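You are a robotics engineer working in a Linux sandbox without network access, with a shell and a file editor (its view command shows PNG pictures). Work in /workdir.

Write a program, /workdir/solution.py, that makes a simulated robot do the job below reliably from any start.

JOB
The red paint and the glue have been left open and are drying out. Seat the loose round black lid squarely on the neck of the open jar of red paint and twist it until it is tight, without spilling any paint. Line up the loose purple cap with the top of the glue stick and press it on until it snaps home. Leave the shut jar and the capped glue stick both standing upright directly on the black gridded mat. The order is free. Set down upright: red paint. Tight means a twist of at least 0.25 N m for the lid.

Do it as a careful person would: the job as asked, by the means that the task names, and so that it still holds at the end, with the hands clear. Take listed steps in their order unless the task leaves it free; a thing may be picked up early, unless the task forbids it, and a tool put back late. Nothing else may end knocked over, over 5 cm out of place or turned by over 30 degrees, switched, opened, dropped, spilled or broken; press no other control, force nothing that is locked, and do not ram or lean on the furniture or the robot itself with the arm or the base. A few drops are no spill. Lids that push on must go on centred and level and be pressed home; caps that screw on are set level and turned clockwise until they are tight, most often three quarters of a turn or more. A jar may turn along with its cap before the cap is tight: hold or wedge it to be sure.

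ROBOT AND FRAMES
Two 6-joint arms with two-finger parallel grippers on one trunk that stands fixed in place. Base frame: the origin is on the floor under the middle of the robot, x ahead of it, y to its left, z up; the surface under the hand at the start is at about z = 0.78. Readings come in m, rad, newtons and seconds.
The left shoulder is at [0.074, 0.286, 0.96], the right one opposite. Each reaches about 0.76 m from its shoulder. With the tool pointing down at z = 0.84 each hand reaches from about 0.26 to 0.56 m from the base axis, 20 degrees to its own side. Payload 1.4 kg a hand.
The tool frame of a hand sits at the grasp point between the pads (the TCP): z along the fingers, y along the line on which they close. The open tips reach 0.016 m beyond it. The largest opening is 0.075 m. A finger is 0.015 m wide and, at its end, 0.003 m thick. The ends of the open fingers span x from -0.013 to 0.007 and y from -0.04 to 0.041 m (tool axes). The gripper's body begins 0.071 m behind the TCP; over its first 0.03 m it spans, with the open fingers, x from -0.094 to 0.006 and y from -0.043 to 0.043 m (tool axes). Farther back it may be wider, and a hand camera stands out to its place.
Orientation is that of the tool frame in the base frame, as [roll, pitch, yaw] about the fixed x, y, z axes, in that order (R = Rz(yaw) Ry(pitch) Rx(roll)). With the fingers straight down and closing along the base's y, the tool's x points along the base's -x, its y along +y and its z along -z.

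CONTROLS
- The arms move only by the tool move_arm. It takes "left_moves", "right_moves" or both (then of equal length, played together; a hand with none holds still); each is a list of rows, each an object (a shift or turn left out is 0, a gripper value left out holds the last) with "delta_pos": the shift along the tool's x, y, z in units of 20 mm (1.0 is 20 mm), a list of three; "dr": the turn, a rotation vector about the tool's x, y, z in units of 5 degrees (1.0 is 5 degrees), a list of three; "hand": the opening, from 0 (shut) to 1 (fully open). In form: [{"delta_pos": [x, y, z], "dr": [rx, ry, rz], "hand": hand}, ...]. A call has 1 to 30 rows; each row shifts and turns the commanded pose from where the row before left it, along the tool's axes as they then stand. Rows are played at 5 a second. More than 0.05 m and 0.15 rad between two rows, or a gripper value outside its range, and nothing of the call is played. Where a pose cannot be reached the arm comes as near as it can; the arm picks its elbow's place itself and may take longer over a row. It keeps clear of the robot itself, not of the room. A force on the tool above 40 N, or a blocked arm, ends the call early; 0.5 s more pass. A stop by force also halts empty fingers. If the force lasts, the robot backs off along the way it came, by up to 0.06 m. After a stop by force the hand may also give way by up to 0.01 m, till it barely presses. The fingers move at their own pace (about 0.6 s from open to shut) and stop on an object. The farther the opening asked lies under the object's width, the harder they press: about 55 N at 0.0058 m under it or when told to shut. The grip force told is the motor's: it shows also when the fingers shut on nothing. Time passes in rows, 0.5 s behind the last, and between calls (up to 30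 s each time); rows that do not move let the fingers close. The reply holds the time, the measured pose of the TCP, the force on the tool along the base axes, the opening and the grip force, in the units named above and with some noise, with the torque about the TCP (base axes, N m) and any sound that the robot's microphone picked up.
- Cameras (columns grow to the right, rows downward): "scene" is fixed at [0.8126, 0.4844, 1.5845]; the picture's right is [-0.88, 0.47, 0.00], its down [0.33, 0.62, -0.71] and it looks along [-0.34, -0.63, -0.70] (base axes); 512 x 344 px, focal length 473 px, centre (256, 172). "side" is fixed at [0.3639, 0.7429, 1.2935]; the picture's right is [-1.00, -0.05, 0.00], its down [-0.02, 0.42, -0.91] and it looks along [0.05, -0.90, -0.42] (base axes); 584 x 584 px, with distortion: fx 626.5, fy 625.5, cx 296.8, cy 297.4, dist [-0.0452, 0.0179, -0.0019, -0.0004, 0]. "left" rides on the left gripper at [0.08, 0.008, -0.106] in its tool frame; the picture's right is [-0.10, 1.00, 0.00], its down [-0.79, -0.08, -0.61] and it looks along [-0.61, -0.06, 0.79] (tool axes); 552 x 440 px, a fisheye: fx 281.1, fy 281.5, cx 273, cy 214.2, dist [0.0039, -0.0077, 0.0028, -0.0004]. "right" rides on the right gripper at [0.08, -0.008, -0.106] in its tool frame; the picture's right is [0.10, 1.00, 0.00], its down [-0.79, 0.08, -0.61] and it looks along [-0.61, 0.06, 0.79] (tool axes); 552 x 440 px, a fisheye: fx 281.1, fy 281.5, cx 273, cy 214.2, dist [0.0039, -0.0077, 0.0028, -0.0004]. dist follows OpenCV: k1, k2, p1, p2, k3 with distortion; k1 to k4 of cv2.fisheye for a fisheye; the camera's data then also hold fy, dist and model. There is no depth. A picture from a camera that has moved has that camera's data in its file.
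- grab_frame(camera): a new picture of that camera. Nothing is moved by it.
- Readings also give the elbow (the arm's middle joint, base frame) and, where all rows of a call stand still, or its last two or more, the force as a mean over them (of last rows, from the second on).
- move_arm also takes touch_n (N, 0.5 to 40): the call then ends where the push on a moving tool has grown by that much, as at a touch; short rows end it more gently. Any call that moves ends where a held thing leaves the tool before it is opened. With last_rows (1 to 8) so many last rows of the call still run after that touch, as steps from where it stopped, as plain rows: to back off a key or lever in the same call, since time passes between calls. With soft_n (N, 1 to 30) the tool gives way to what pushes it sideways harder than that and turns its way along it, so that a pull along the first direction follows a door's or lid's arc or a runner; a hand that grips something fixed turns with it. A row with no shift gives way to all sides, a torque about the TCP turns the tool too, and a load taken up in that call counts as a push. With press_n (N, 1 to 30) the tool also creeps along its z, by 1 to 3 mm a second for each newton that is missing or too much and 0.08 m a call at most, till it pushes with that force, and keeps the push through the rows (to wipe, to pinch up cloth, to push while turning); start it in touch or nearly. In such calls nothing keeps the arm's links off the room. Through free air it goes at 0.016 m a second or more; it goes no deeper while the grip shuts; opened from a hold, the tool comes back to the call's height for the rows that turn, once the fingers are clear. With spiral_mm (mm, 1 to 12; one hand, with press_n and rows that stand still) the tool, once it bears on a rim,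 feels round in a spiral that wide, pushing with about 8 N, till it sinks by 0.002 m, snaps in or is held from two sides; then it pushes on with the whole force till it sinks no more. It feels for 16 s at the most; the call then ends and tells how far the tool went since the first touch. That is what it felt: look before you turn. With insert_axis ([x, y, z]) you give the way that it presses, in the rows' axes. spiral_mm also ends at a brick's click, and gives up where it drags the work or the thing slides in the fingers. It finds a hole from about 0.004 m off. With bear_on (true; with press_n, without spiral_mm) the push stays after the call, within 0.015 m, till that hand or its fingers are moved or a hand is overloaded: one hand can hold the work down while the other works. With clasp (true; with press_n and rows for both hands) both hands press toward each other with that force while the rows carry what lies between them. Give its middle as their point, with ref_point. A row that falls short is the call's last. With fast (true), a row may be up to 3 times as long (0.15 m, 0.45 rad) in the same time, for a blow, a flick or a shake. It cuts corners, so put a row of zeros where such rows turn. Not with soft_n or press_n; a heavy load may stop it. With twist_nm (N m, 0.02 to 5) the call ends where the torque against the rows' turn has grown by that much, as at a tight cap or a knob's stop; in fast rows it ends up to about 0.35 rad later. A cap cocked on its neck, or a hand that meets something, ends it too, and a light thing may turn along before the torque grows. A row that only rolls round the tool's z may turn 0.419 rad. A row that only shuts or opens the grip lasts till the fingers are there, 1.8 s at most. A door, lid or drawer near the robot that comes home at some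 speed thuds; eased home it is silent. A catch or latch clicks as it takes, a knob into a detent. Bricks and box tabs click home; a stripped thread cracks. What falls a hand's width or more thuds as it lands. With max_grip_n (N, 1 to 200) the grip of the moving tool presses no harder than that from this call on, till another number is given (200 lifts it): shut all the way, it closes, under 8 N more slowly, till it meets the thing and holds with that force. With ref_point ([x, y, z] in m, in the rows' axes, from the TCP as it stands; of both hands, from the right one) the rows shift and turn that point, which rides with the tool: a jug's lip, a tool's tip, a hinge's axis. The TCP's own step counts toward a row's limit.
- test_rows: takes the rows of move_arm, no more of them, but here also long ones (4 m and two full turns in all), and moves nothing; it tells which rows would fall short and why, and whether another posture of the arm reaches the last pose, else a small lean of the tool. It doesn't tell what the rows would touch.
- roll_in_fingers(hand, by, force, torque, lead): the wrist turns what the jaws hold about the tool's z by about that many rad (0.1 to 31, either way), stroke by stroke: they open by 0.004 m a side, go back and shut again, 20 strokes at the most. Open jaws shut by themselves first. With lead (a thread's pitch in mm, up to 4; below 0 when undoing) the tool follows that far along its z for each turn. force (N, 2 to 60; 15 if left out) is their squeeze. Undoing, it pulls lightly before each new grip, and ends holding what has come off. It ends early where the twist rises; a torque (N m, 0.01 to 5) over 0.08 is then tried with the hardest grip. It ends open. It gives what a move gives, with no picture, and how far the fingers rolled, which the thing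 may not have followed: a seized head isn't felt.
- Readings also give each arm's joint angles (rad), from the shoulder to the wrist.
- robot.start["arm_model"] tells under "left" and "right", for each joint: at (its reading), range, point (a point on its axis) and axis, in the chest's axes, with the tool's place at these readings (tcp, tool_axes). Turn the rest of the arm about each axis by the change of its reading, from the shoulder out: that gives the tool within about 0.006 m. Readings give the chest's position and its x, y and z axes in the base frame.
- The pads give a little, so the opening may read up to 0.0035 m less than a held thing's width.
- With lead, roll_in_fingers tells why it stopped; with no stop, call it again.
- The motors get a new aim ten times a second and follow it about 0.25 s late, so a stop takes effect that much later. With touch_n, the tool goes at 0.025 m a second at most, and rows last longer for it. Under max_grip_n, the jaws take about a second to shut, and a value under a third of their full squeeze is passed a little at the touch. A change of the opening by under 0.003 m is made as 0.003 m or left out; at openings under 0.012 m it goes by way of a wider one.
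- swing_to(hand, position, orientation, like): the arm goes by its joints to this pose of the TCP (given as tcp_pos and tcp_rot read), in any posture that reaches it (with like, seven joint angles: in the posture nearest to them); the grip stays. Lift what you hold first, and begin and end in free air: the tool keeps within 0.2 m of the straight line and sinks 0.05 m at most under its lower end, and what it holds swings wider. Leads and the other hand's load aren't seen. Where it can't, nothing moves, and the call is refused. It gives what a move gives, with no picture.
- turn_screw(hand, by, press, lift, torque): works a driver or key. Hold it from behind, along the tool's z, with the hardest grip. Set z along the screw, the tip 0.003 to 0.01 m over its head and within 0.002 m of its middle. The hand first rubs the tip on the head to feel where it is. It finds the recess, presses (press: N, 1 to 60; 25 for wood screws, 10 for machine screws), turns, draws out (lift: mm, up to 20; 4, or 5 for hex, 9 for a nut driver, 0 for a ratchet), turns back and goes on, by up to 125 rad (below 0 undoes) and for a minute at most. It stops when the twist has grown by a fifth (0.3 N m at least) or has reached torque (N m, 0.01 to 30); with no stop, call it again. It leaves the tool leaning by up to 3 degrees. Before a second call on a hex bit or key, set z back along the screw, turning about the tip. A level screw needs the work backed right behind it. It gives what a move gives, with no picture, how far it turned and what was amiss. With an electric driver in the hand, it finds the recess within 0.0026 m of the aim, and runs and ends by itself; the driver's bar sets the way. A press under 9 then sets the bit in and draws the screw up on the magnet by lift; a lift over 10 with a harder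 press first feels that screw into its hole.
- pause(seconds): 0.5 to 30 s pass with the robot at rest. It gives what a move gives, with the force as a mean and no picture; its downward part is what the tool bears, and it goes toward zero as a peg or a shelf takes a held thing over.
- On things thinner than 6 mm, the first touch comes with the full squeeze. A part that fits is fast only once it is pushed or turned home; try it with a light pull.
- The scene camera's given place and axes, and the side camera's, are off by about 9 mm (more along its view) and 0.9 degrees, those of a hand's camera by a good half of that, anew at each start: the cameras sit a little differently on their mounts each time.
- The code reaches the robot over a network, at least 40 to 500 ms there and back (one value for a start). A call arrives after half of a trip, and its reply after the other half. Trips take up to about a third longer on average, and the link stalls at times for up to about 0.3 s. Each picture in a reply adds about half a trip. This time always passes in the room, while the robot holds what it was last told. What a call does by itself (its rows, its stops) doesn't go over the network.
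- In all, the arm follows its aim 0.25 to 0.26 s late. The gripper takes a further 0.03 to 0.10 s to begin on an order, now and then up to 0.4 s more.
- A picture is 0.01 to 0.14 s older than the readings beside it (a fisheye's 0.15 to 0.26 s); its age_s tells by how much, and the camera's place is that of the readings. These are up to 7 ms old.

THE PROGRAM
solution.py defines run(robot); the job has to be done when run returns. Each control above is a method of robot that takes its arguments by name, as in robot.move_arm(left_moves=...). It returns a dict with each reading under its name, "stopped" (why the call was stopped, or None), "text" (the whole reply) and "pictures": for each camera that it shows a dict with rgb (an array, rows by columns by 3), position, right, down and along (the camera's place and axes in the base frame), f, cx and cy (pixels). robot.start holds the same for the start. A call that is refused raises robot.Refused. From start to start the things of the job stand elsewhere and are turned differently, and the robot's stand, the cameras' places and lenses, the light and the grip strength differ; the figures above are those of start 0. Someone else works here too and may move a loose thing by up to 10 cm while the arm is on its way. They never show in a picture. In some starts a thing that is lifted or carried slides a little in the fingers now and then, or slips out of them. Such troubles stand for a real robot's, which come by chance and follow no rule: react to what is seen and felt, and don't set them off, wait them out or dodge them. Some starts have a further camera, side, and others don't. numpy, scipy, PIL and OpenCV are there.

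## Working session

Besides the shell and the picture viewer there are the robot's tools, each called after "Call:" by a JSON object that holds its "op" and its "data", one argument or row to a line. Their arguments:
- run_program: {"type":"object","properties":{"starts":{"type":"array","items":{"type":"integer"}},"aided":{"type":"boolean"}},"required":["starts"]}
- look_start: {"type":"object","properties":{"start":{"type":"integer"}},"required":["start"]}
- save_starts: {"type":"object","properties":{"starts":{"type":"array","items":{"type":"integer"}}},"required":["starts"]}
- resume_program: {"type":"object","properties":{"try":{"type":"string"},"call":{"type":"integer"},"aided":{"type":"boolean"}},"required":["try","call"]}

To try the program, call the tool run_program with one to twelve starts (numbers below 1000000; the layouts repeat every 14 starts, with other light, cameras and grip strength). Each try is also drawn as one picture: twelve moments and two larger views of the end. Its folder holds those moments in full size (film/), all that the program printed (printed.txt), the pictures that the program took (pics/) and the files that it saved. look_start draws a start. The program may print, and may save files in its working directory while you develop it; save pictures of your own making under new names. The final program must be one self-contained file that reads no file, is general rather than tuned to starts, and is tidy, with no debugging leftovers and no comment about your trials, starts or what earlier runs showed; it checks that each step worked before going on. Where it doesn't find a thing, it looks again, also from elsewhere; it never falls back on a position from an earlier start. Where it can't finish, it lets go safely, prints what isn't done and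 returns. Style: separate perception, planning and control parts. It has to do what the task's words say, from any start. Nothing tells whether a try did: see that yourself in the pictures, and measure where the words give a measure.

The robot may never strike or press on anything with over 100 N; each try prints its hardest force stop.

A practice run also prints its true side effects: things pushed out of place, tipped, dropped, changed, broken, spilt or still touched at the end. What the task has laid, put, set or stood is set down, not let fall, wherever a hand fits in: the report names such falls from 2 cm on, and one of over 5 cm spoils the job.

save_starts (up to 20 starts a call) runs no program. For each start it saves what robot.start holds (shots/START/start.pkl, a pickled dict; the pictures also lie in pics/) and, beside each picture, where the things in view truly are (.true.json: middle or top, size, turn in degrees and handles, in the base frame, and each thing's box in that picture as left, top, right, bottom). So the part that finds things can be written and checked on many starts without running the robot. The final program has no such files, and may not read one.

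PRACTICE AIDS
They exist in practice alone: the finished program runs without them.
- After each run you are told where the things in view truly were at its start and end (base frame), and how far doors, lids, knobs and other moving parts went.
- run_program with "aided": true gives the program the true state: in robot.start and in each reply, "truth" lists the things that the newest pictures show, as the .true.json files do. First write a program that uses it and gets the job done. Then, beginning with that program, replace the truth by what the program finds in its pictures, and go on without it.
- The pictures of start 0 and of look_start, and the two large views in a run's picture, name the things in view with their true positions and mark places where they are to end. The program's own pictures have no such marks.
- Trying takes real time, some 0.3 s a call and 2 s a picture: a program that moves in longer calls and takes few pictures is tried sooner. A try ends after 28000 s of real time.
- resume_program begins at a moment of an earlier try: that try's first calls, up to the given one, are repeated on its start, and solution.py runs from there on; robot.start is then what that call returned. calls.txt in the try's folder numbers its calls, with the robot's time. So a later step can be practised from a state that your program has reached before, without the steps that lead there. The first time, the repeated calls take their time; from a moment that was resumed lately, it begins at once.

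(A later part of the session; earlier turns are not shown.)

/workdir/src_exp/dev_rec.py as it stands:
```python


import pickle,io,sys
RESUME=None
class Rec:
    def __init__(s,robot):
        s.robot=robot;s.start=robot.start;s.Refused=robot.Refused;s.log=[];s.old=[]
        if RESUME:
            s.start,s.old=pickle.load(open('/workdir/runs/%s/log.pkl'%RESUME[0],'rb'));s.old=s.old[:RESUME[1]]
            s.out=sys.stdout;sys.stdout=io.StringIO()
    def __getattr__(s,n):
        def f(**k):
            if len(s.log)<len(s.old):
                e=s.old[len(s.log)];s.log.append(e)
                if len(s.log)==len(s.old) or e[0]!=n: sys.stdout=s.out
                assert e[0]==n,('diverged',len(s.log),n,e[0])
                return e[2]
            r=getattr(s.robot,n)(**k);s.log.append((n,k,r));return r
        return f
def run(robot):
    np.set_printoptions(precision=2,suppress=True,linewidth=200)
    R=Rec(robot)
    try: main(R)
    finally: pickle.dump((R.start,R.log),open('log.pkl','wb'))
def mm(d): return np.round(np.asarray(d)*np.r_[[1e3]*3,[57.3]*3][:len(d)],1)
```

```bash
cd /workdir && cat src/p5.py; cat dev_rec.py
```

```text
# ---------------------------------------------------------------- the job

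CARRY_HEIGHT = 0.022
CAP_HOME, LID_START = 0.062, 0.052      # heights of their lower rims over the stick's and the jar's foot
CAP_CAUGHT = 0.0667                     # a cap that stays above this under a light push rests on the neck's edge
RUN_DOWN_PUSH, RUN_DOWN_SWEEP, RUN_DOWN_TURN = 28.0, np.radians(38), np.radians(300)
TWIST_AIM, TWIST_ENOUGH = 0.5, 0.38     # N m; well over what counts as tight, as the joints' friction blurs the reading


class Handling:
    """Looking for things, taking them and setting them down. Each action checks its outcome and raises Setback."""

    def __init__(self, arms, scene):
        self.arms, self.scene, self.planner = arms, scene, Planner(scene, arms)

    def go(self, arm, goal, opening=WIDEST):
        """Bring an empty hand to these joint readings by a clear way."""
        cost, way = (TOUCH, None) if arm.kinematics.margin(goal) < 0 else self.planner.route(arm, goal, max(opening, arm.gap))
        if cost >= TOUCH:
            raise Setback(f"the {arm.hand} hand has no clear way")
        arm.travel(way, opening)

    def park(self, arm):
        rest = RAISED - [0.4, 0, 0, 0, 0, 0]
        if np.abs(arm.q - rest).max() > 0.1:
            arm.travel(self.planner.route(arm, rest, arm.gap)[1])

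    def make_room_for(self, arm):
        self.park(next(other for other in self.arms if other is not arm))

    def look(self, arm):
        """Take a picture, and learn from it where the loose things are and how the held one sits. Returns those shown."""
        picture = arm.look(self.scene.mat)
        if arm.load:
            arm.load.pose = arm.load_pose
        shown = self.scene.update(picture)
        if arm.load:
            T = slipped_to(picture, arm.load.shape, arm.load_pose, self.scene.known([arm.load]))
            if T is not None:
                arm.load.pose, arm.grasp = T, inv(arm.tool) @ T
        return shown

    def view(self, arm, x, y, height, turn):
        """Look from above this point of the table. Returns the things shown."""
        q = over_point(arm, np.array([x, y, TABLE_Z + height]), turn)
        if q is None:
            return []
        self.make_room_for(arm)
        self.go(arm, q)
        return self.look(arm)

    def view_of(self, thing):
        """Look, with the nearer hand, at where the thing was last seen."""
        x, y, _ = thing.point(0)
        return self.view(self.arms[int(y < 0)], np.clip(x - 0.06, 0.27, 0.52), y, 0.16, 0)

    def calibrate(self):
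        """Show each hand's camera the mat's grid from several sides."""
        edge, middle = self.scene.mat[0, 3] - MAT_HALF[0], self.scene.mat[1, 3]
        for arm in self.arms:
            for ahead, aside, height, turn in ((0.05, 0.13, 0.125, 0), (0.02, 0.03, 0.115, 0.4), (-0.04, 0.15, 0.12, -0.3),
                                               (-0.14, 0.1, 0.16, 0)):
                self.view(arm, edge + ahead, middle + arm.side * aside, height, arm.side * turn)

    def find(self, *things):
        """Look from one place after another until none of these things is lost."""
        for thing in things:
            if thing.lost and thing.pose is not None:
                self.view_of(thing)
        for arm in self.arms:
            for x, y, turn in ((0.33, 0.1, 0), (0.26, 0.05, 0.5), (0.45, 0.1, 0.3), (0.45, 0.3, -0.3), (0.3, 0.3, 0)):
                if any(thing.lost for thing in things):
                    self.view(arm, x, arm.side * y, 0.16, arm.side * turn)
        for thing in things:
            if thing.lost:
                raise Setback(f"the {thing.name} is nowhere to be seen")

    def expect(self, arm, thing, leeway):
        """Look again at a thing that should be within leeway of where it was last seen."""
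        before = thing.point(thing.grip_height)
        if thing not in self.look(arm):
            self.scene.lose(thing)
        if thing.lost or np.linalg.norm(thing.point(thing.grip_height) - before) > leeway:
            raise Setback(f"the {thing.name} is not where it was")

    def reach(self, arm, thing, height, azimuth, tilt, opening):
        """Bring the open fingers round a standing thing, steering by the hand's camera."""
        def aim():
            return grasp_pose(thing.point(height), azimuth, tilt)

        self.go(arm, arm.calibration.joints(stand_off(aim())), opening)
        self.expect(arm, thing, 0.018)
        if np.isinf(self.planner.crowding(body_balls(arm, arm.q, opening, aim()), [thing])):
            raise Setback(f"something is in the way at the {thing.name}")
        arm.glide(raised(aim(), 0.003), step=0.008)
        self.centre_on(arm, thing, height, azimuth, tilt)

    def centre_on(self, arm, thing, height, azimuth, tilt):
        self.expect(arm, thing, 0.009)
        if arm.settle(grasp_pose(thing.point(height), azimuth, tilt), 0.001) > 0.005:
            raise Setback(f"the {arm.hand} hand does not get round the {thing.name}")

    def close_on(self, arm, thing, width):
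        arm.set_fingers(0.0)
        if not -0.005 < arm.gap - width < 0.003:
            raise Setback(f"the {arm.hand} fingers did not close on the {thing.name}")

    def take(self, arm, thing):
        grasp = inv(arm.tool) @ thing.pose
        self.close_on(arm, thing, thing.width)
        picture = arm.look(self.scene.mat)
        thing.pose = fit_pose(picture, thing.shape, arm.tool @ between_pads(grasp), (0.0007, 0.0007, 0.005), (3, 2, 1.5),
                              self.scene.known([thing]))[0]
        arm.load, arm.grasp, thing.held = thing, inv(arm.tool) @ thing.pose, True

    def release(self, arm):
        thing, arm.load = arm.load, None
        thing.pose, thing.held = arm.load_pose, False
        arm.set_fingers(opening_for(thing))

    def withdraw(self, arm):
        arm.glide(stand_off(arm.tool), step=0.01)

    def pick(self, thing, plan):
        arm = plan.arm
        self.make_room_for(arm)
        self.reach(arm, thing, thing.grip_height, plan.pick, plan.tilt, opening_for(thing))
        self.take(arm, thing)
        arm.glide(raised(arm.tool, CARRY_HEIGHT), step=0.008)
        self.look(arm)

    def bring(self, arm, foot, azimuth):
        way = self.planner.carry_way(arm, arm.carrying(foot, azimuth))
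        if way is None:
            raise Setback(f"there is no clear way for the {arm.load.name}")
        arm.glide(*way)

    def set_down(self, arm, foot, azimuth):
        """Lower the held thing onto the ground at this point, let go and see that it stands."""
        thing = arm.load
        self.look(arm)
        T = arm.carrying(foot, azimuth)
        if self.planner.path_cost(arm, [arm.calibration.joints(raised(T, 0.003))], opening_for(thing), thing) >= TOUCH:
            raise Setback(f"the place for the {thing.name} is taken")
        arm.glide(raised(T, 0.005), step=0.005)
        arm.glide(raised(T, -0.003), step=0.002)
        if arm.load_pose[2, 3] > foot[2] + 0.002:
            arm.bear(3)
        self.release(arm)
        self.withdraw(arm)
        self.expect(arm, thing, 0.015)

    def move(self, thing, places):
        """Stand a thing, held already or not, at the best of these places."""
        plan = self.planner.transfer(thing, places)
        if plan is None:
            raise Setback(f"no hand can move the {thing.name}")
        thing.times_moved += 1
        if not thing.held:
            self.pick(thing, plan)
        self.bring(plan.arm, np.r_[plan.foot[:2], TABLE_Z + CARRY_HEIGHT], plan.put)
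        self.set_down(plan.arm, plan.foot, plan.put)

    def make_space(self, *wanted):
        """Move one thing that is out of easy reach, or hems in a wanted one, to a roomy place."""
        def distance(a, b):
            return np.linalg.norm((a.point(0) - b.point(0))[:2])

        near = [t for t in self.scene.things if t not in wanted and not t.lost and any(distance(t, w) < 0.12 for w in wanted)]
        far_first = sorted(wanted, key=lambda t: -np.linalg.norm(t.point(0) - MIDDLE))
        for thing in sorted(near + far_first, key=lambda t: t.times_moved):
            places = [(cost, foot) for cost, foot in self.planner.free_places(thing, False, MIDDLE, 14)
                      if np.linalg.norm(foot - thing.point(0)) > 0.05]
            if self.planner.transfer(thing, places) is not None:
                return self.move(thing, places)

    def put_back(self, arm):
        """Get rid of the held thing without letting it fall."""
        thing, foot = arm.load, arm.load_pose[:3, 3]
        if foot[2] < self.scene.ground.height(foot) + 0.005:
            return self.release(arm)
        arm.glide(raised(arm.tool, 0.018 if foot[2] > TABLE_Z + 0.04 else 0.003), step=0.005)
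        self.look(arm)
        self.move(thing, self.planner.free_places(thing, False, foot, 14) + self.planner.free_places(thing, True, foot))

    def clear_hands(self):
        """Whatever was going on, end with both hands empty and out of the way."""
        for arm in self.arms:
            if arm.load_gone:
                thing, arm.load = arm.load, None
                thing.pose, thing.held = self.scene.standing(arm.tool[:3, 3]), False
                self.scene.lose(thing)
        for arm in sorted(self.arms, key=lambda a: -a.tool[2, 3]):
            arm.relax()
            if arm.load:
                self.put_back(arm)
            if arm.tool[2, 3] < TABLE_Z + 0.1:
                arm.set_fingers(min(WIDEST, arm.gap + 0.012))
                arm.glide(stand_off(arm.tool), step=0.01)
        for arm in self.arms:
            self.park(arm)


class Job(Handling):
    """The steps of the job, and the order in which they are taken and taken up again."""

    def __init__(self, arms, scene):
        super().__init__(arms, scene)
        self.run_down_turn, self.tight = 0.0, False

    def plan_mating(self, top, base, seat):
        self.find(base, top)
        plan = self.planner.transfer(top, [(0, base.point(seat))], base)
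        if plan is None:
            self.make_space(top, base)
            raise Setback(f"no hand could bring the {top.name} to the {base.name}")
        return plan

    def lower_onto(self, arm, base, azimuth):
        """Centre the held top over the base's upper end and lower it, level, till it is round that end."""
        rim = base.shape.height

        def over(height):
            return arm.carrying(base.point(rim) + UP * height, azimuth)

        for height in (0.007, 0.004, 0.004, 0.004, 0.004, 0.004):
            planned = base.point(rim)
            self.expect(arm, base, 0.015)
            arm.glide(over(height), step=0.005)
            arm.settle(over(height), 0.0004 if height < 0.005 else 0.001)
            if height < 0.005 and np.linalg.norm(base.point(rim) - planned) < 0.003:
                arm.glide(raised(arm.tool, base.point(rim - 0.009)[2] - arm.load_pose[2, 3]), step=0.002)
                self.look(arm)
                if arm.load_pose[2, 3] < base.point(rim)[2] - 0.0035:
                    return
                arm.glide(raised(arm.tool, 0.008), step=0.003)
        raise Setback(f"the {arm.load.name} does not go onto the {base.name}")

    def press_cap(self, arm, limit):
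        """Push the held cap harder and harder, a caught one only up to the limit. Returns whether it snapped home."""
        stick, cap, caught = self.scene.stick, arm.load, False
        for force in (8, 13, 18, 24, 30):
            if caught and force > limit:
                break
            try:
                arm.bear(force)
            finally:
                if "snap" in arm.reply["text"]:
                    self.scene.join(stick, cap)
                    arm.load, arm.grasp, stick.held = stick, arm.grasp @ pose(np.eye(3), -UP * CAP_HOME), True
            if arm.load is stick:
                arm.bear(min(force + 3, 20))
                break
            caught |= force == 8 and arm.load_pose[2, 3] > stick.point(CAP_CAUGHT)[2]
        arm.bear(0)
        return arm.load is stick

    def cap_glue(self):
        stick, cap = self.scene.stick, self.scene.cap
        plan = self.plan_mating(cap, stick, CAP_HOME)
        arm = plan.arm
        self.pick(cap, plan)
        self.bring(arm, stick.point(STICK.height + 0.016), plan.put)
        for limit in (8, 13, 18, 30):
            self.lower_onto(arm, stick, plan.put)
            if self.press_cap(arm, limit):
                self.release(arm)
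                self.withdraw(arm)
                return self.expect(arm, stick, 0.015)
            arm.glide(raised(arm.tool, stick.point(STICK.height + 0.007)[2] - arm.load_pose[2, 3]), step=0.003)
        raise Setback("the cap does not snap home")

    def seat_lid(self):
        jar, lid = self.scene.jar, self.scene.lid
        plan = self.plan_mating(lid, jar, LID_START)
        arm = plan.arm
        self.pick(lid, plan)
        self.bring(arm, jar.point(JAR.height + 0.016), plan.put)
        self.lower_onto(arm, jar, plan.put)
        arm.bear(8)
        arm.bear(0)
        self.release(arm)
        self.withdraw(arm)
        if not self.scene.top_shows(arm.look(self.scene.mat), jar, lid):
            self.scene.lose(lid)
            raise Setback("the lid does not sit on the jar")
        self.scene.join(jar, lid)

    def run_down(self):
        """Turn the lid down its thread with one hand, pushing so that the table holds the jar."""
        jar = self.scene.jar
        self.find(jar)
        plan = self.planner.transfer(jar, [(0, jar.point(0))], sweep=RUN_DOWN_SWEEP)
        if plan is None:
            raise Setback("no hand can turn the lid")
        arm, azimuth = plan.arm, plan.put + RUN_DOWN_SWEEP
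        self.make_room_for(arm)
        self.reach(arm, jar, jar.grip_height, azimuth, plan.tilt, opening_for(jar))
        while True:
            self.take(arm, jar)
            arm.bear(RUN_DOWN_PUSH)
            start, centre = arm.tool, arm.load_pose[:3, 3]
            path = [arm.calibration.joints(turned(start, centre, -a)) for a in np.linspace(0, 2 * RUN_DOWN_SWEEP, 17)[1:]]
            arm.play([arm.loaded(q, centre, RUN_DOWN_PUSH, 0.15) for q in path if q is not None])
            self.run_down_turn += 2 * RUN_DOWN_SWEEP
            arm.bear(0)
            self.release(arm)
            if self.run_down_turn >= RUN_DOWN_TURN:
                break
            again = grasp_pose(jar.point(jar.grip_height), azimuth, plan.tilt)
            arm.glide(turned(again, jar.point(0), -RUN_DOWN_SWEEP), again, step=0.02)
            self.centre_on(arm, jar, jar.grip_height, azimuth, plan.tilt)
        self.withdraw(arm)
        self.expect(arm, jar, 0.015)

    def tighten(self):
        """One hand holds the jar's body while the other twists the lid until both feel it tight."""
        jar = self.scene.jar
        self.find(jar)
        cost, plan = self.planner.two_hands(jar, jar.point(0))
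        if cost > 3:
            places = [(extra + self.planner.two_hands(jar, foot)[0], foot)
                      for extra, foot in self.planner.free_places(jar, False, MIDDLE, 14)]
            if min((c for c, _ in places), default=np.inf) < cost - 0.5:
                self.move(jar, places)
                cost, plan = self.planner.two_hands(jar, jar.point(0))
        if plan is None:
            raise Setback("there is no room for both hands at the jar")
        holder, turner, azimuth = plan
        self.make_room_for(holder)
        self.reach(holder, jar, HOLD_HEIGHT, azimuth, HOLD_TILT, WIDEST)
        self.close_on(holder, jar, 2 * JAR.radius)
        self.reach(turner, jar, jar.grip_height, azimuth + TURN_FROM, TURN_TILT, TURN_OPENING)
        for _ in range(14):
            self.close_on(turner, jar, jar.width)
            self.tight = self.twist(holder, turner, jar.point(jar.grip_height)) >= TWIST_ENOUGH
            turner.relax()
            turner.set_fingers(TURN_OPENING)
            if self.tight:
                break
            turner.glide(grasp_pose(jar.point(jar.grip_height), azimuth + TURN_FROM, TURN_TILT))
            self.centre_on(turner, jar, jar.grip_height, azimuth + TURN_FROM, TURN_TILT)
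        self.withdraw(turner)
        self.park(turner)
        holder.set_fingers(WIDEST)
        self.withdraw(holder)
        self.expect(holder, jar, 0.015)
        if not self.tight:
            raise Setback("the lid does not get tight")

    def twist(self, holder, turner, centre):
        """One clockwise stroke of the turning hand. Returns the highest twist that the two hands felt."""
        start, offset, peak = turner.tool, turner.command - turner.q, 0.0
        for angle in np.linspace(0, TURN_TO - TURN_FROM, 13)[1:]:
            q = turner.calibration.joints(turned(start, centre, angle))
            if q is None:
                break
            turner.play([q + offset] * 2)
            holder.take_in(turner.reply)
            peak = max(peak, (turner.twist_felt(centre) - holder.twist_felt(centre)) / 2)
            if peak >= TWIST_AIM:
                break
        return peak

    def on_mat(self, thing):
        return not thing.lost and self.scene.ground.inset(thing.point(0)) > thing.shape.radius + 0.026

    def put_on_mat(self, thing):
        self.find(thing)
        if not self.on_mat(thing):
            self.move(thing, self.planner.free_places(thing, True, thing.point(0)))

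    def glue_steps(self):
        """What is still to be done about the glue, each with the step that does it."""
        stick = self.scene.stick
        steps = [(stick.shape is CAPPED_STICK, "press the cap onto the glue stick", self.cap_glue),
                 (self.on_mat(stick), "stand the glue stick on the mat", lambda: self.put_on_mat(stick))]
        return [(text, step) for done, text, step in steps if not done]

    def paint_steps(self):
        """What is still to be done about the paint, each with the step that does it."""
        jar = self.scene.jar
        steps = [(jar.shape is SHUT_JAR, "seat the lid on the jar", self.seat_lid),
                 (self.tight or self.run_down_turn >= RUN_DOWN_TURN, "run the lid down", self.run_down),
                 (self.tight, "twist the lid tight", self.tighten),
                 (self.on_mat(jar), "stand the jar on the mat", lambda: self.put_on_mat(jar))]
        return [(text, step) for done, text, step in steps if not done]

    def inspect(self):
        """See once more that what was stood on the mat is still there, and leave the hands clear."""
        for thing in (self.scene.jar, self.scene.stick):
            if self.on_mat(thing) and thing not in self.view_of(thing):
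                self.scene.lose(thing)
        for arm in self.arms:
            self.park(arm)

    def attempt(self, step):
        """Take a step; after a setback, clear the hands. Returns whether the step went well."""
        try:
            step()
            return True
        except Setback as setback:
            print(f"Setback: {setback}.")
        for _ in range(4):
            try:
                self.clear_hands()
                break
            except Setback as setback:
                print(f"Setback while clearing the hands: {setback}.")
        return False

    def run(self):
        """Work through the job. Returns what is left undone."""
        self.attempt(self.calibrate)
        for _ in range(3):
            for steps in (self.glue_steps, self.paint_steps):
                setbacks = 0
                for _ in range(10):
                    if steps() and setbacks < 3:
                        setbacks += not self.attempt(steps()[0][1])
            self.attempt(self.inspect)
            undone = [text for text, _ in self.glue_steps() + self.paint_steps()]
            if not undone:
                break
        return undone


def get_bearings(robot, arms):
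    """Find the mat, and how each camera sits on its hand, with the hands high over the table. Returns the mat's pose."""
    mat = find_mat([Picture(data) for data in robot.start["pictures"].values()])
    for x, y, turn in ((0.26, 0.26, 0), (0.27, 0.16, 0.35), (0.3, 0.34, -0.35), (0.24, 0.2, -0.5), (0.36, 0.2, 0.6)):
        for arm in arms:
            q = over_point(arm, np.array([x, arm.side * y, TABLE_Z + 0.17]), arm.side * turn)
            if q is not None and (mat is None or not arm.mount_known):
                arm.travel([q], WIDEST)
                arm.find_mount()
        if mat is None:
            scene_picture = Picture(robot.grab_frame(camera="scene")["pictures"]["scene"])
            mat = find_mat([scene_picture] + [arm.finger_pictures[-1] for arm in arms])
    if mat is None:
        raise Setback("the mat is nowhere to be seen")
    return mat


def run(robot):
    arms = [Arm(robot, hand) for hand in ("left", "right")]
    try:
        undone = Job(arms, Scene(get_bearings(robot, arms))).run()
    except Setback as setback:
        undone = [f"the whole job, as {setback}"]
    print("Not done: " + "; ".join(undone) + "." if undone else "Done: jar and glue stick are shut and stand on the mat.")cat: dev_rec.py: No such file or directory
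```

```bash
cd /workdir && cat src/p1.py
```

```text
# ---------------------------------------------------------------- geometry
import collections
import functools

import cv2
import numpy as np
from scipy.spatial import cKDTree
from scipy.spatial.distance import cdist
from scipy.spatial.transform import Rotation

UP = np.array([0.0, 0.0, 1.0])
TABLE_Z = 0.78
MAT_Z = TABLE_Z + 0.006
MAT_HALF = np.array([0.178, 0.254])
GRID_PITCH = 0.0254
GRID_CELLS = (12, 18)
TIP = np.array([0.0065, 0.0014, 0.013])   # fingertip's corner nearest the camera; y from the pad outward


def rot(v):
    return cv2.Rodrigues(np.asarray(v, float))[0]


def rotvec(R):
    return Rotation.from_matrix(R).as_rotvec()


def pose(R, p):
    T = np.eye(4)
    T[:3, :3], T[:3, 3] = R, p
    return T


def inv(T):
    return pose(T[:3, :3].T, -T[:3, :3].T @ T[:3, 3])


def apply(T, points):
    return np.asarray(points) @ T[:3, :3].T + T[:3, 3]


def nudged(T, x):
    """T shifted by x[:3] and turned about its own origin by x[3:], both along the outer axes."""
    return pose(rot(x[3:]) @ T[:3, :3], T[:3, 3] + x[:3])


def difference(A, B):
    """The nudge that takes pose B to pose A."""
    return np.r_[A[:3, 3] - B[:3, 3], rotvec(A[:3, :3] @ B[:3, :3].T)]


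def cross(a, b):
    return np.array([a[1] * b[2] - a[2] * b[1], a[2] * b[0] - a[0] * b[2], a[0] * b[1] - a[1] * b[0]])


def unit(v):
    return v / (np.linalg.norm(v, axis=-1, keepdims=True) + 1e-12)


def orthonormal(R):
    U, _, V = np.linalg.svd(R)
    return U @ V


def sigmoid(x):
    return 0.5 + 0.5 * np.tanh(0.5 * x)


def sample(image, uv, smooth=False):
    """Image values at sub-pixel places uv[..., 2]."""
    flat = uv.reshape(-1, 2).astype(np.float32)
    count = len(flat)
    flat = np.concatenate([flat, np.zeros((-count % 256 + 256, 2), np.float32)]).reshape(-1, 256, 2)
    out = cv2.remap(image, flat, None, cv2.INTER_CUBIC if smooth else cv2.INTER_LINEAR,
                    borderMode=cv2.BORDER_REPLICATE)
    return out.reshape((-1,) + image.shape[2:])[:count].reshape(uv.shape[:-1] + image.shape[2:])


def jacobian(function, size, step=1e-5):
    base = function(np.zeros(size))
    return base, np.stack([(function(d) - base) / step for d in np.eye(size) * step], -1)


RED, PURPLE, WHITE, BLACK, OTHER = range(5)


class Picture:
    """One picture with its lens and its pose T (camera to base)."""

    def __init__(self, data):
        self.rgb = data["rgb"].astype(np.float32)
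        self.gray = cv2.cvtColor(self.rgb, cv2.COLOR_RGB2GRAY)
        self.focal = np.array([data["f"], data.get("fy", data["f"])])
        self.centre = np.array([data["cx"], data["cy"]])
        self.fisheye = data.get("model") == "fisheye"
        self.dist = np.array(data.get("dist", np.zeros(5)), float)
        self.T = pose(orthonormal(np.array([data["right"], data["down"], data["along"]]).T), data["position"])
        self.clear = np.zeros(self.gray.shape, np.float32)
        self.clear[3:-3, 3:-3] = 1
        if self.fisheye:
            v, u = np.indices(self.gray.shape)
            self.clear[np.hypot(u - self.centre[0], v - self.centre[1]) > 0.53 * self.gray.shape[1]] = 0
        self._colours = None

    def pixels(self, local):
        x, y, z = local[..., 0], local[..., 1], local[..., 2]
        k = self.dist
        if self.fisheye:
            r = np.hypot(x, y) + 1e-12
            t = np.arctan2(r, z)
            s = t * t
            gain = t * (1 + s * (k[0] + s * (k[1] + s * (k[2] + s * k[3])))) / r
            return np.stack([x * gain, y * gain], -1) * self.focal + self.centre
        z = np.maximum(z, 1e-3)
        x, y = np.clip(x / z, -1.2, 1.2), np.clip(y / z, -1.2, 1.2)
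        s = x * x + y * y
        gain = 1 + s * (k[0] + s * (k[1] + s * k[4]))
        return np.stack([x * gain + 2 * k[2] * x * y + k[3] * (s + 2 * x * x),
                         y * gain + k[2] * (s + 2 * y * y) + 2 * k[3] * x * y], -1) * self.focal + self.centre

    def project(self, points, T=None):
        T = self.T if T is None else T
        return self.pixels((np.asarray(points) - T[:3, 3]) @ T[:3, :3])

    def rays(self, uv):
        """Unit rays in the camera's axes."""
        m = (np.asarray(uv, float) - self.centre) / self.focal
        k = self.dist
        if self.fisheye:
            d = np.linalg.norm(m, axis=-1, keepdims=True) + 1e-12
            t = d
            for _ in range(4):
                s = t * t
                t = d / (1 + s * (k[0] + s * (k[1] + s * (k[2] + s * k[3]))))
            return np.concatenate([m * np.sin(t) / d, np.cos(t)], -1)
        ray = np.concatenate([m, np.ones(m.shape[:-1] + (1,))], -1)
        for _ in range(5):
            ray[..., :2] += m - (self.pixels(ray) - self.centre) / self.focal
        return unit(ray)

    def on_plane(self, uv, z):
        """Where pixels meet the level plane at z; far away for those that miss it."""
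        d = self.rays(uv) @ self.T[:3, :3].T
        return self.T[:3, 3] + d * ((z - self.T[2, 3]) / np.minimum(d[..., 2], -1e-3))[..., None]

    def hide(self, uv, margin):
        """Mark the convex hull of these pixels as not to be trusted."""
        hull = cv2.convexHull(np.round(np.clip(uv, -2000, 2000)).astype(np.int32))
        cv2.fillConvexPoly(self.clear, hull, 0)
        cv2.polylines(self.clear, [hull], True, 0, 2 * margin)

    @property
    def colours(self):
        """Per pixel, how much it looks red, purple, white and black, judged against the wood around."""
        if self._colours is None:
            uv = np.stack(np.meshgrid(np.arange(0, self.gray.shape[1], 3), np.arange(0, self.gray.shape[0], 3)), -1)
            p = self.on_plane(uv, TABLE_Z)
            rgb = self.rgb[::3, ::3]
            wood = ((np.abs(p[..., 0] - 0.45) < 0.2) & (np.abs(p[..., 1]) < 0.45) & (self.clear[::3, ::3] > 0)
                    & (rgb[..., 0] > 1.2 * rgb[..., 2]) & (rgb[..., 0] < 1.6 * rgb[..., 1]) & (rgb[..., 0] > 90))
            tone = np.median(rgb[wood], 0) if wood.sum() > 50 else np.array([200.0, 158.0, 120.0])
            balance = (np.array([0.78, 0.62, 0.47]) / tone).astype(np.float32)
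            r, g, b = cv2.split(cv2.GaussianBlur(self.rgb, (0, 0), 0.6) * balance + np.float32(0.04))
            red = sigmoid((np.log(r / g) - 0.68) / 0.07) * sigmoid((np.log(r / b) - 0.6) / 0.1)
            purple = sigmoid((np.log(b / g) - 0.25) / 0.06) * sigmoid((np.log(r / g) + 0.05) / 0.05)
            plain = (1 - red) * (1 - purple)
            white = plain * sigmoid((np.log(b / r) + 0.3) / 0.04) * sigmoid((g - 0.42) / 0.04)
            black = plain * sigmoid((0.42 - r) / 0.035)
            self._colours = cv2.merge([red, purple, white, black]).astype(np.float32)
        return self._colours


def hide_gripper(picture, mount, gap, margin):
    """Mask out the hand in its own camera's picture; mount is the camera's pose in the tool frame."""
    def hide(corners):
        c = np.array(corners, float)
        edges = c[:, None, None] + (c[None, :, None] - c[:, None, None]) * np.linspace(0, 1, 5)[:, None]
        picture.hide(picture.project(edges.reshape(-1, 3), mount), margin)
    for side in (-1, 1):
        y = lambda out: side * (gap / 2 + out)
        hide([(0.0065, y(0), 0.013), (0.0065, y(0.002), 0.013), (-0.001, y(0), 0.013),
              (0.006, y(0.0085), -0.016), (-0.02, y(0), -0.016)])
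        hide([(0.006, y(0.0085), -0.016), (-0.02, y(0), -0.016), (0.006, y(0), -0.016),
              (0.006, y(0.018), -0.04), (0.006, y(0), -0.045), (-0.045, y(0), -0.045)])
        hide([(0.006, y(0.018), -0.04), (0.006, y(0), -0.045), (-0.045, y(0), -0.045),
              (0.008, y(0.024), -0.075), (-0.094, y(0), -0.071), (-0.094, y(0.024), -0.075)])
    hide([(x, y, z) for x in (-0.094, 0.006) for y in (-0.05, 0.05) for z in (-0.068, -0.1)])
    picture.clear[int(picture.project([0.0, 0.0, -0.08], mount)[1]):] = 0


def find_fingertip(gray, guess):
    """The pixel of a dark fingertip against a bright ground, or None."""
    x0, y0 = int(guess[0]) - 45, int(guess[1]) - 45
    zoom = cv2.resize(gray[y0:y0 + 100, x0:x0 + 90], None, fx=4, fy=4, interpolation=cv2.INTER_CUBIC)
    ground, finger = np.percentile(zoom[:160], 60), np.percentile(zoom[300:], 15)
    count, labels, stats, _ = cv2.connectedComponentsWithStats((zoom < (ground + finger) / 2).astype(np.uint8))
    if count < 2 or ground < finger + 50:
        return None
    blob = labels == 1 + np.argmax(stats[1:, cv2.CC_STAT_AREA])
    rows, cols = np.nonzero(blob)
    top = rows.min()
    if not 8 < top < 310 or any(blob[top + 4 * d].sum() > 4 * w for d, w in ((2, 9), (10, 20), (20, 32))):
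        return None
    return (np.array([cols[rows <= top + 5].mean(), top - 0.5]) + 0.5) / 4 - 0.5 + (x0, y0)


def mount_from_fingertips(pictures, mount, gap):
    """The camera's pose in the tool frame that puts both fingertips where they show, or None.

    Over pictures from several places only the fingers stay dark, as they ride with the camera."""
    picture, brightest = pictures[0], np.max([p.gray for p in pictures], 0)
    tips = np.array([[TIP[0], side * (gap / 2 + TIP[1]), TIP[2]] for side in (-1, 1)])
    seen = [find_fingertip(brightest, uv) for uv in picture.project(tips, mount)]
    if any(uv is None for uv in seen):
        return None
    weight = np.diag(1 / np.array([0.005] * 3 + [0.006] * 3) ** 2)
    x = np.zeros(6)
    for _ in range(4):
        e, J = jacobian(lambda d: (picture.project(tips, nudged(mount, x + d)) - seen).ravel() / 0.25, 6)
        x -= np.linalg.solve(J.T @ J + weight, J.T @ e + weight @ x)
    return nudged(mount, x) if x @ weight @ x < 36 else None


class Shape:
    """A round thing: its outline as (radius, height) in mm from foot to top, and the colour up to each next corner."""

    def __init__(self, name, outline):
        self.name, self.outline = name, outline
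        self.r, self.z = np.array([o[:2] for o in outline], float).T / 1000
        self.colour = np.array([o[2] for o in outline[:-1]])
        self.height, self.radius = self.z.max(), self.r.max()

    def cast(self, eye, rays):
        """Colour of, and distance to, the first surface on each ray (the thing's own frame); OTHER for a miss."""
        d = rays[:, None]
        r0, z0, dr, dz = self.r[:-1], self.z[:-1], np.diff(self.r), np.diff(self.z)
        flat = np.abs(dz) < 1e-7
        slope = dr / np.where(flat, 1, dz)
        radius0, growth = r0 + slope * (eye[2] - z0), slope * d[..., 2]
        a = d[..., 0] ** 2 + d[..., 1] ** 2 - growth ** 2 + 1e-14
        b = eye[0] * d[..., 0] + eye[1] * d[..., 1] - radius0 * growth
        disc = b * b - a * (eye[0] ** 2 + eye[1] ** 2 - radius0 ** 2)
        root = np.sqrt(np.maximum(disc, 0))
        level = (z0 - eye[2]) / (d[..., 2] + 1e-14)
        best = np.full(level.shape, np.inf)
        for sign in (-1, 1):
            t = np.where(flat, level, (-b + sign * root) / a)
            p = eye + d * t[..., None]
            part = np.where(flat, (np.hypot(p[..., 0], p[..., 1]) - r0) / (dr + 1e-14), (p[..., 2] - z0) / (dz + 1e-14))
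            best = np.minimum(best, np.where((flat | (disc > 0)) & (t > 0) & (part >= 0) & (part <= 1), t, np.inf))
        depth = best.min(1)
        return np.where(np.isfinite(depth), self.colour[best.argmin(1)], OTHER), depth

    def edges(self, eye, spacing):
        """Points and directions along the rims and the side contours seen from eye."""
        points, along = [], []
        for r, z in zip(self.r, self.z):
            if r > 0:
                a = np.linspace(0, 2 * np.pi, max(16, int(2 * np.pi * r / spacing)), endpoint=False)
                points.append(np.c_[r * np.cos(a), r * np.sin(a), np.full(len(a), z)])
                along.append(np.c_[-np.sin(a), np.cos(a), np.zeros(len(a))])
        for r, z, dr, dz in zip(self.r, self.z, np.diff(self.r), np.diff(self.z)):
            cosine = (r + dr / dz * (eye[2] - z)) / np.hypot(eye[0], eye[1]) if dz > 0 else 2
            if abs(cosine) < 1:
                count = max(1, int(dz / spacing))
                f = (np.arange(count) + 0.5)[:, None] / count
                for a in np.arctan2(eye[1], eye[0]) + np.arccos(cosine) * np.array([-1, 1]):
                    step = np.array([dr * np.cos(a), dr * np.sin(a), dz])
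                    points.append(np.array([r * np.cos(a), r * np.sin(a), z]) + f * step)
                    along.append(np.tile(unit(step), (count, 1)))
        return np.concatenate(points), np.concatenate(along)


def cast_scene(picture, things, uv):
    """Colour, distance and index of the nearest of things [(shape, pose)] at each pixel."""
    rays = picture.rays(uv) @ picture.T[:3, :3].T
    hits = [shape.cast(apply(inv(T), picture.T[:3, 3]), rays @ T[:3, :3]) for shape, T in things]
    colours, depths = np.array([h[0] for h in hits]), np.array([h[1] for h in hits])
    first = depths.argmin(0)
    return colours[first, np.arange(len(uv))], depths.min(0), first


def match_edges(picture, shape, T, reach, others=()):
    """Find the thing's colour edges within reach pixels of where pose T puts them.

    Returns the edge points (own frame), the pixels found, the edges' normals, and how many were looked for."""
    eye = apply(inv(T), picture.T[:3, 3])
    points, along = shape.edges(eye, 2.5 * np.linalg.norm(eye) / picture.focal[0])
    uv = picture.project(apply(T, points))
    tangent = unit(picture.project(apply(T, points + 1e-4 * along)) - uv)
    normal = np.c_[-tangent[:, 1], tangent[:, 0]]
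    scene = [(shape, T)] + list(others)
    near, far = ([cast_scene(picture, scene, uv + s * d * normal) for s in (-1, 1)] for d in (0.1, 1.8))
    distance = np.linalg.norm(points - eye, axis=1)
    keep = ((near[0][0] != near[1][0]) & (near[0][0] == far[0][0]) & (near[1][0] == far[1][0])
            & (np.minimum(near[0][1], near[1][1]) > 0.96 * distance)
            & (sample(picture.clear, uv) > 0.99))
    points, uv, normal = points[keep], uv[keep], normal[keep]
    sides = [near[0][0][keep], near[1][0][keep]]
    steps = np.arange(-np.ceil(reach) - 2, np.ceil(reach) + 2.1, 0.5)
    line = uv[:, None] + normal[:, None] * steps[:, None]
    rgb, colours = sample(picture.rgb, line, True), sample(picture.colours, line)
    strength = np.linalg.norm(rgb[:, 5:-3] - rgb[:, 3:-5], axis=-1) + np.linalg.norm(rgb[:, 6:-2] - rgb[:, 2:-6], axis=-1) / 2
    index = np.arange(len(uv))
    score = np.minimum(strength, 60) + 0.1 * strength
    for mine, theirs, window in ((sides[0], sides[1], slice(0, -8)), (sides[1], sides[0], slice(8, None))):
        like = colours[index, window, np.where(mine == OTHER, theirs, mine)]
        score *= np.where((mine == OTHER)[:, None], 1 - like, like)
    score[:, 1:-1] *= (strength[:, 1:-1] >= strength[:, 2:]) & (strength[:, 1:-1] >= strength[:, :-2])
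    score[:, [0, -1]] = 0
    best = np.clip((score / (1 + (steps[4:-4] / reach) ** 2)).argmax(1), 1, score.shape[1] - 2)
    a, b, c = (strength[index, best + k] for k in (-1, 0, 1))
    offset = steps[4:-4][best] + 0.25 * (a - c) / np.minimum(a - 2 * b + c, -1e-6)
    found = uv + normal * offset[:, None]
< truncated lines 315-320 >
...s on the mat's grid lines between the crossings, and the direction across each line."""
    points, across = [], []
    for f in (0.25, 0.5, 0.75):
        for i in range(-6, 7):
            points += [(i, j + f, 0) for j in range(-9, 9)]
            across += [(1, 0, 0)] * 18
        for j in range(-9, 10):
            points += [(i + f, j, 0) for i in range(-6, 6)]
            across += [(0, 1, 0)] * 12
    return np.array(points) * GRID_PITCH, np.array(across, float)


GRID_POINTS, GRID_ACROSS = grid_lines()


def ridges(picture):
    """How much each pixel looks like a thin bright line on a dark ground."""
    fine = cv2.GaussianBlur(picture.gray, (0, 0), 0.8)
    dark = cv2.erode(fine, np.ones((7, 7))) < 120
    return (fine - cv2.GaussianBlur(picture.gray, (0, 0), 2.5)) * dark * picture.clear


def match_grid(picture, ridge, T, mat, share):
    """Find the grid lines within a share of their pitch of where camera pose T and mat pose mat put them."""
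    points, across = apply(mat, GRID_POINTS), GRID_ACROSS @ mat[:3, :3].T
    uv = picture.project(points, T)
    tangent = unit(picture.project(points + 1e-3 * np.cross(UP, across), T) - uv)
    normal = np.c_[-tangent[:, 1], tangent[:, 0]]
    pitch = np.abs(((picture.project(points + 1e-3 * across, T) - uv) * normal).sum(1)) * GRID_PITCH * 1e3
    keep = (pitch > 5) & (sample(picture.clear, uv) > 0.99)
    points, uv, normal, reach = points[keep], uv[keep], normal[keep], np.maximum(pitch[keep] * share, 1.5)
    steps = np.linspace(-1, 1, 17)
    values = sample(ridge, uv[:, None] + normal[:, None] * (steps * reach[:, None])[..., None], True)
    peak = values.argmax(1)
    good = (peak > 0) & (peak < 16) & (values.max(1) > 3)
    a, b, c = (values[good, peak[good] + k] for k in (-1, 0, 1))
    offset = (steps[peak[good]] + (a - c) / np.minimum(a - 2 * b + c, -1e-6) / 16) * reach[good]
    return points[good], uv[good] + normal[good] * offset[:, None], normal[good], len(uv)


def grid_contrast(picture, ridge, T, mat):
    """For the weaker way of the grid, how much brighter its solid lines show than the dashed ones midway between them."""
    across = GRID_ACROSS * GRID_PITCH / 2
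    uv = picture.project(apply(mat, GRID_POINTS + across * np.array([0, -1, 1])[:, None, None]), T)
    seen = (sample(picture.clear, uv) > 0.99).all(0) & (np.linalg.norm(uv[1] - uv[2], axis=1) > 6)
    solid, before, after = np.clip(sample(ridge, uv), 0, None)
    return min((solid[way].sum() + 10) / ((before + after)[way].sum() / 2 + 30) for way in (GRID_ACROSS[:, :2].T > 0) & seen)


def square_to_grid(picture, mat):
    """The camera's orientation that makes the straight edges on and near the mat run along its sides."""
    smooth = cv2.GaussianBlur(picture.gray, (0, 0), 0.7)
    gx, gy = cv2.Scharr(smooth, -1, 1, 0) / 32, cv2.Scharr(smooth, -1, 0, 1) / 32
    xx, xy, yy = (cv2.GaussianBlur(m, (0, 0), 1.5) for m in (gx * gx, gx * gy, gy * gy))
    straight = np.hypot(xx - yy, 2 * xy) > 0.8 * (xx + yy)
    v, u = np.nonzero(straight & (gx * gx + gy * gy > 6) & (cv2.erode(picture.clear, np.ones((5, 5))) > 0))
    uv = np.c_[u, v].astype(float)
    near = (np.abs(apply(inv(mat), picture.on_plane(uv, MAT_Z))[:, :2]) < MAT_HALF + 0.04).all(1)
    angle = 0.5 * np.arctan2(2 * xy, xx - yy)[v, u][near]
    uv = uv[near]
    rays = picture.rays(uv) @ picture.T[:3, :3].T
    planes = unit(np.cross(rays, picture.rays(uv + 0.5 * np.c_[-np.sin(angle), np.cos(angle)]) @ picture.T[:3, :3].T))

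    def angles(turn):
        axes = rot(turn).T @ mat[:3, :2]
        return planes @ axes / np.sqrt(1.001 - (rays @ axes) ** 2)

    turn = np.zeros(3)
    for scale in (0.15, 0.1, 0.1, 0.07, 0.05, 0.05, 0.04, 0.04, 0.03, 0.03):
        e, J = jacobian(lambda d: angles(turn + d), 3)
        pick = np.arange(len(e)), np.abs(e).argmin(1)
        e, J = e[pick], J[pick]
        w = 1 / (1 + (e / scale) ** 2) ** 2
        turn -= np.linalg.solve((J.T * w) @ J + 0.3 * np.eye(3), (J.T * w) @ e + 0.3 * turn)
    return rot(turn) @ picture.T[:3, :3]


def slide_onto_grid(picture, ridge, T, mat, span):
    """The shift of camera pose T, up to span in height and half a cell sideways, that fits the solid lines best."""
    places = [np.arange(-half - 0.05, half + 0.05, 0.001) for half in MAT_HALF]
    plane = np.stack(np.meshgrid(*places, [0.0], indexing="ij"), -1)[:, :, 0]
    eye = apply(inv(mat), T[:3, 3])
    lines = np.clip(sample(ridge, picture.project(apply(mat, plane), T)), 0, 15)
    lines *= np.linalg.norm(plane - eye, axis=-1) < 3 * eye[2]
    rises, shifts = np.arange(-span, span, 0.001), np.arange(-GRID_PITCH / 2, GRID_PITCH / 2, 0.0005)
    scale = (eye[2] / (eye[2] + rises))[:, None, None]
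    scores = []
    for axis, run in enumerate([(1, 7), (7, 1)]):
        profile = cv2.erode(lines, np.ones(run)).sum(1 - axis)
        teeth = (np.arange(GRID_CELLS[axis] + 1) - GRID_CELLS[axis] / 2) * GRID_PITCH
        scores.append(np.interp(eye[axis] + (teeth - eye[axis] - shifts[:, None]) * scale, places[axis], profile).sum(-1))
    best = (scores[0].max(1) + scores[1].max(1)).argmax()
    shift = [shifts[scores[0][best].argmax()], shifts[scores[1][best].argmax()], rises[best]]
    return pose(T[:3, :3], T[:3, 3] + mat[:3, :3] @ shift)


def count_cells(picture, T, mat):
    """Camera pose T, moved by whole grid cells so that the mat's rim lies where the picture turns from mat to wood."""
    cells = np.arange(-2, 3) * GRID_PITCH
    for axis in (0, 1):
        rim = np.zeros((2, 2, 60, 3))
        rim[..., 1 - axis] = np.linspace(-0.9, 0.9, 60) * MAT_HALF[1 - axis]
        rim[..., axis] = np.outer(MAT_HALF[axis] + np.array([0.007, -0.007]), [-1, 1])[..., None]
        uv = picture.project(apply(mat, rim) - cells[:, None, None, None, None] * mat[:3, axis], T)
        wood, clear = sample(woodness(picture), uv), sample(picture.clear, uv)
        score = ((wood[:, 0] - wood[:, 1]) * clear[:, 0] * clear[:, 1]).sum((1, 2))
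        T = pose(T[:3, :3], T[:3, 3] + cells[(score - 40 * np.abs(cells)).argmax()] * mat[:3, axis])
    return T


def woodness(picture):
    """Per pixel, 1 for the bright, warm table and 0 for the dark, neutral mat."""
    return (np.clip((picture.rgb[..., 0] - picture.rgb[..., 2]) / 40, 0, 1) + np.clip((picture.gray - 70) / 80, 0, 1)) / 2


def find_mat(pictures):
    """The mat's rough pose from where its rim shows best, or None."""
    cell = 0.005
    xs, ys = np.arange(0.2, 1.15, cell), np.arange(-0.65, 0.65, cell)
    plane = np.stack(np.meshgrid(xs, ys, [MAT_Z], indexing="ij"), -1)[:, :, 0]
    wood = 0
    for picture in pictures:
        uv = picture.project(plane)
        wood = wood + (sample(woodness(picture), uv) - 0.5) * sample(picture.clear, uv) * (0.4 if picture.fisheye else 1)
    offsets = np.stack(np.meshgrid(*[np.arange(-68, 69) * cell] * 2, [0], indexing="ij"), -1)[:, :, 0]
    best = (0.25, None)
    for yaw in np.radians(np.arange(-20, 21)):
        beyond = (np.abs(offsets @ rot([0, 0, yaw]))[..., :2] - MAT_HALF).max(-1)
        template = np.clip(beyond / 0.008, -1, 1) * np.clip((0.03 - np.abs(beyond)) / 0.01, 0, 1)
        score = cv2.filter2D(wood, -1, template / np.abs(template).sum(), borderType=cv2.BORDER_CONSTANT)
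        i, j = np.unravel_index(score.argmax(), score.shape)
        if score[i, j] > best[0] / 2.5:
            best = (2.5 * score[i, j], pose(rot([0, 0, yaw]), plane[i, j]))
    return best[1]


def lock_onto_grid(picture, ridge, T, mat, prior):
    """Refine camera pose T on the grid. Returns the pose, its information matrix, the lines hit and their share."""
    x = np.zeros(6)
    for share in (0.3, 0.2, 0.15, 0.1, 0.1):
        points, found, normal, tried = match_grid(picture, ridge, nudged(T, x), mat, share)
        if len(points) < 30:
            return T, np.zeros((6, 6)), 0, 0.0
        for _ in range(3):
            e, J = jacobian(lambda d: ((picture.project(points, nudged(T, x + d)) - found) * normal).sum(1), 6)
            w = 1 / (1 + (e / (5 * share)) ** 2) ** 2
            H = (J.T * w) @ J
            x -= np.linalg.solve(H + prior, (J.T * w) @ e + prior @ x)
    hits = int((np.abs(e) < 0.5).sum())
    return nudged(T, x), H, hits, hits / tried


def pose_from_grid(picture, mat, doubt):
    """The camera's pose by the grid, with its information matrix, or None; doubt is the covariance of picture.T."""
    ridge, prior = ridges(picture), np.linalg.inv(doubt)
    spread = np.sqrt(np.trace(doubt[:3, :3]) + 0.04 * np.trace(doubt[3:, 3:]))
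    best = (0.0, None)
    for afresh in (False, True):
        T = picture.T
        if afresh:
            T = pose(square_to_grid(picture, mat), T[:3, 3])
            T = slide_onto_grid(picture, ridge, T, mat, np.clip(2 * spread, 0.008, 0.03))
            T = count_cells(picture, lock_onto_grid(picture, ridge, T, mat, np.diag([1e4] * 3 + [1e3] * 3))[0], mat)
        elif spread > 0.02:
            continue
        T, H, hits, share = lock_onto_grid(picture, ridge, T, mat, prior / 9)
        contrast, jump = grid_contrast(picture, ridge, T, mat), difference(T, picture.T)
        plausible = jump @ np.linalg.solve(4 * doubt + np.linalg.inv(H + prior / 100), jump) < 25
        if plausible and hits > (250 if spread > 0.02 else 60) and contrast > 1.4 and hits * contrast > best[0]:
            best = (hits * contrast, (T, H))
            if share > 0.6 and contrast > 2:
                break
    return best[1]


JAR = Shape("jar", [(0, 0, RED), (24.15, 0, RED), (26.15, 3.2, RED), (26.15, 30, RED), (23, 38.7, RED), (19.82, 44.1, BLACK),
                    (22.44, 44.1, BLACK), (22.44, 46.3, BLACK), (19.82, 46.3, RED), (19.82, 58.07, RED), (17.8, 58.07, RED),
                    (17.8, 30, RED), (0, 30)])
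STICK = Shape("glue stick", [(0, 0, PURPLE), (11.6, 0, PURPLE), (11.6, 15, WHITE), (11.6, 55.9, PURPLE), (11.6, 61.1, PURPLE),
                             (9.71, 61.1, PURPLE), (9.71, 71.5, PURPLE), (8.59, 71.5, WHITE), (8.59, 78.7, WHITE), (0, 78.7)])
CAP = Shape("cap", [(0, 0, PURPLE), (11.42, 0, PURPLE), (11.42, 25.5, PURPLE), (0, 25.5)])
LID = Shape("lid", [(0, 0, BLACK), (22.67, 0, BLACK), (22.67, 11.56, BLACK), (21.87, 12.36, BLACK), (0, 12.36)])
SHUT_JAR = Shape("shut jar", JAR.outline[:8] + [(19.82, 46.3, RED), (19.82, 49, BLACK), (22.67, 49, BLACK),
                                                (22.67, 60.56, BLACK), (21.87, 61.36, BLACK), (0, 61.36)])
CAPPED_STICK = Shape("capped stick", STICK.outline[:4] + [(11.42, 87.5, PURPLE), (0, 87.5)])
CLOSED = {JAR: SHUT_JAR, STICK: CAPPED_STICK}


def fit_pose(picture, shape, T, spread, reaches, others=()):
    """Refine a thing's pose T on its edges, within the spread given for its shift and tilt.

    Returns the pose, the number of edge points that lie on the outline and their share of those looked for."""
    prior = np.diag(1 / np.array([spread[0], spread[0], spread[1], spread[2], spread[2], 1e-4]) ** 2)
    x = np.zeros(6)
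    for reach in reaches:
        points, found, normal, tried = match_edges(picture, shape, nudged(T, x), reach, others)
        if len(points) < 8:
            return T, 0, 0.0
        for _ in range(3):
            e, J = jacobian(lambda d: ((picture.project(apply(nudged(T, x + d), points)) - found) * normal).sum(1), 6)
            w = 1 / (1 + (e / (0.35 * reach)) ** 2) ** 2
            x -= np.linalg.solve((J.T * w) @ J + prior, (J.T * w) @ e + prior @ x)
    hits = int((np.abs(e) < 0.7).sum())
    return nudged(T, x), hits, hits / tried


def likeness(colours, shape, expected):
    """How well sampled colours fit the expected ones; the jar's white label may stand in for its red."""
    like = np.take_along_axis(colours, np.broadcast_to(expected, colours.shape[:-1])[..., None], -1)[..., 0]
    return like + 0.7 * colours[..., WHITE] * (expected == RED)


def probes(shape):
    """Points on and just beside a standing thing, with x toward the viewer, and the colours expected on it."""
    heights = np.linspace(0.1, 0.9, 3 + int(shape.height / 0.012)) * shape.height
    on, expected = [], []
    for z in heights:
        colour, depth = shape.cast(np.array([1.0, 0, z]), np.array([[-1.0, 0, 0]]))
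        on += [((1 - depth[0]) * np.cos(a), (1 - depth[0]) * np.sin(a), z) for a in (-0.7, 0, 0.7)]
        expected += [colour[0]] * 3
    ring = np.array([(np.cos(a), np.sin(a), 0) for a in np.arange(8) * np.pi / 4])
    on += list(ring * 0.6 * shape.r[shape.z == shape.height].max() + UP * shape.height)
    expected += [shape.colour[-1]] * 8
    beside = ring * (shape.radius + 0.006)
    beside = np.r_[beside[[-2, -1, 0, 1, 2]], beside[2:7] + UP * shape.height, beside[[2, 6]] + UP * shape.height / 2]
    return np.array(on), np.array(expected), beside


def score_places(picture, shape, places):
    """For each place on the table, how much the picture looks as if the thing stood there."""
    on, expected, beside = probes(shape)
    toward = unit((picture.T[:3, 3] - places) * [1, 1, 0])
    axes = np.stack([toward, np.cross(UP, toward), np.broadcast_to(UP, toward.shape)], 1)
    uv = picture.project(places[:, None] + np.r_[on, beside] @ axes)
    colours, clear = sample(picture.colours, uv), sample(picture.clear, uv)
    like, seen = likeness(colours[:, :len(on)], shape, expected), clear[:, :len(on)]
    own = (colours[:, :len(on), shape.colour[0]] * seen).sum(1) / (expected == shape.colour[0]).sum()
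    spill = (colours[:, len(on):, shape.colour[0]] * clear[:, len(on):] + 0.3 * (1 - clear[:, len(on):])).mean(1)
    return ((like * seen).sum(1) / (0.5 * seen.sum(1) + 0.5 * len(on)) - spill) * np.minimum(1, own / 0.4)


def agreement(picture, shape, T, others=()):
    """How well the colours within the thing's outline fit (0 to 1), and the share of it that is in plain view."""
    box = picture.project(apply(T, [(x, y, z) for x in (-shape.radius, shape.radius)
                                    for y in (-shape.radius, shape.radius) for z in (0, shape.height)]))
    uv = np.stack(np.meshgrid(*np.linspace(box.min(0), box.max(0), 24).T), -1).reshape(-1, 2)
    whole = (cast_scene(picture, [(shape, T)], uv)[0] != OTHER).sum()
    expected, _, first = cast_scene(picture, [(shape, T)] + list(others), uv)
    mine = (expected != OTHER) & (first == 0) & (sample(picture.clear, uv) > 0.9)
    if not mine.any():
        return 0.0, 0.0
    return float(likeness(sample(picture.colours, uv[mine]), shape, expected[mine]).mean()), mine.sum() / whole


def search(picture, shape, places, others=()):
    """The best few of these places for a standing thing, leaving out what other known things cover."""
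    clear = picture.clear.copy()
    for other, T in others:
        picture.hide(picture.project(apply(T, other.edges(np.array([1.0, 0, 1]), 0.01)[0])), 1)
    score = score_places(picture, shape, places)
    picture.clear = clear
    found = []
    while len(found) < 3 and score.max() > 0.3:
        found.append(places[score.argmax()])
        score[np.linalg.norm(places - found[-1], axis=1) < 0.025] = 0
    return found
```

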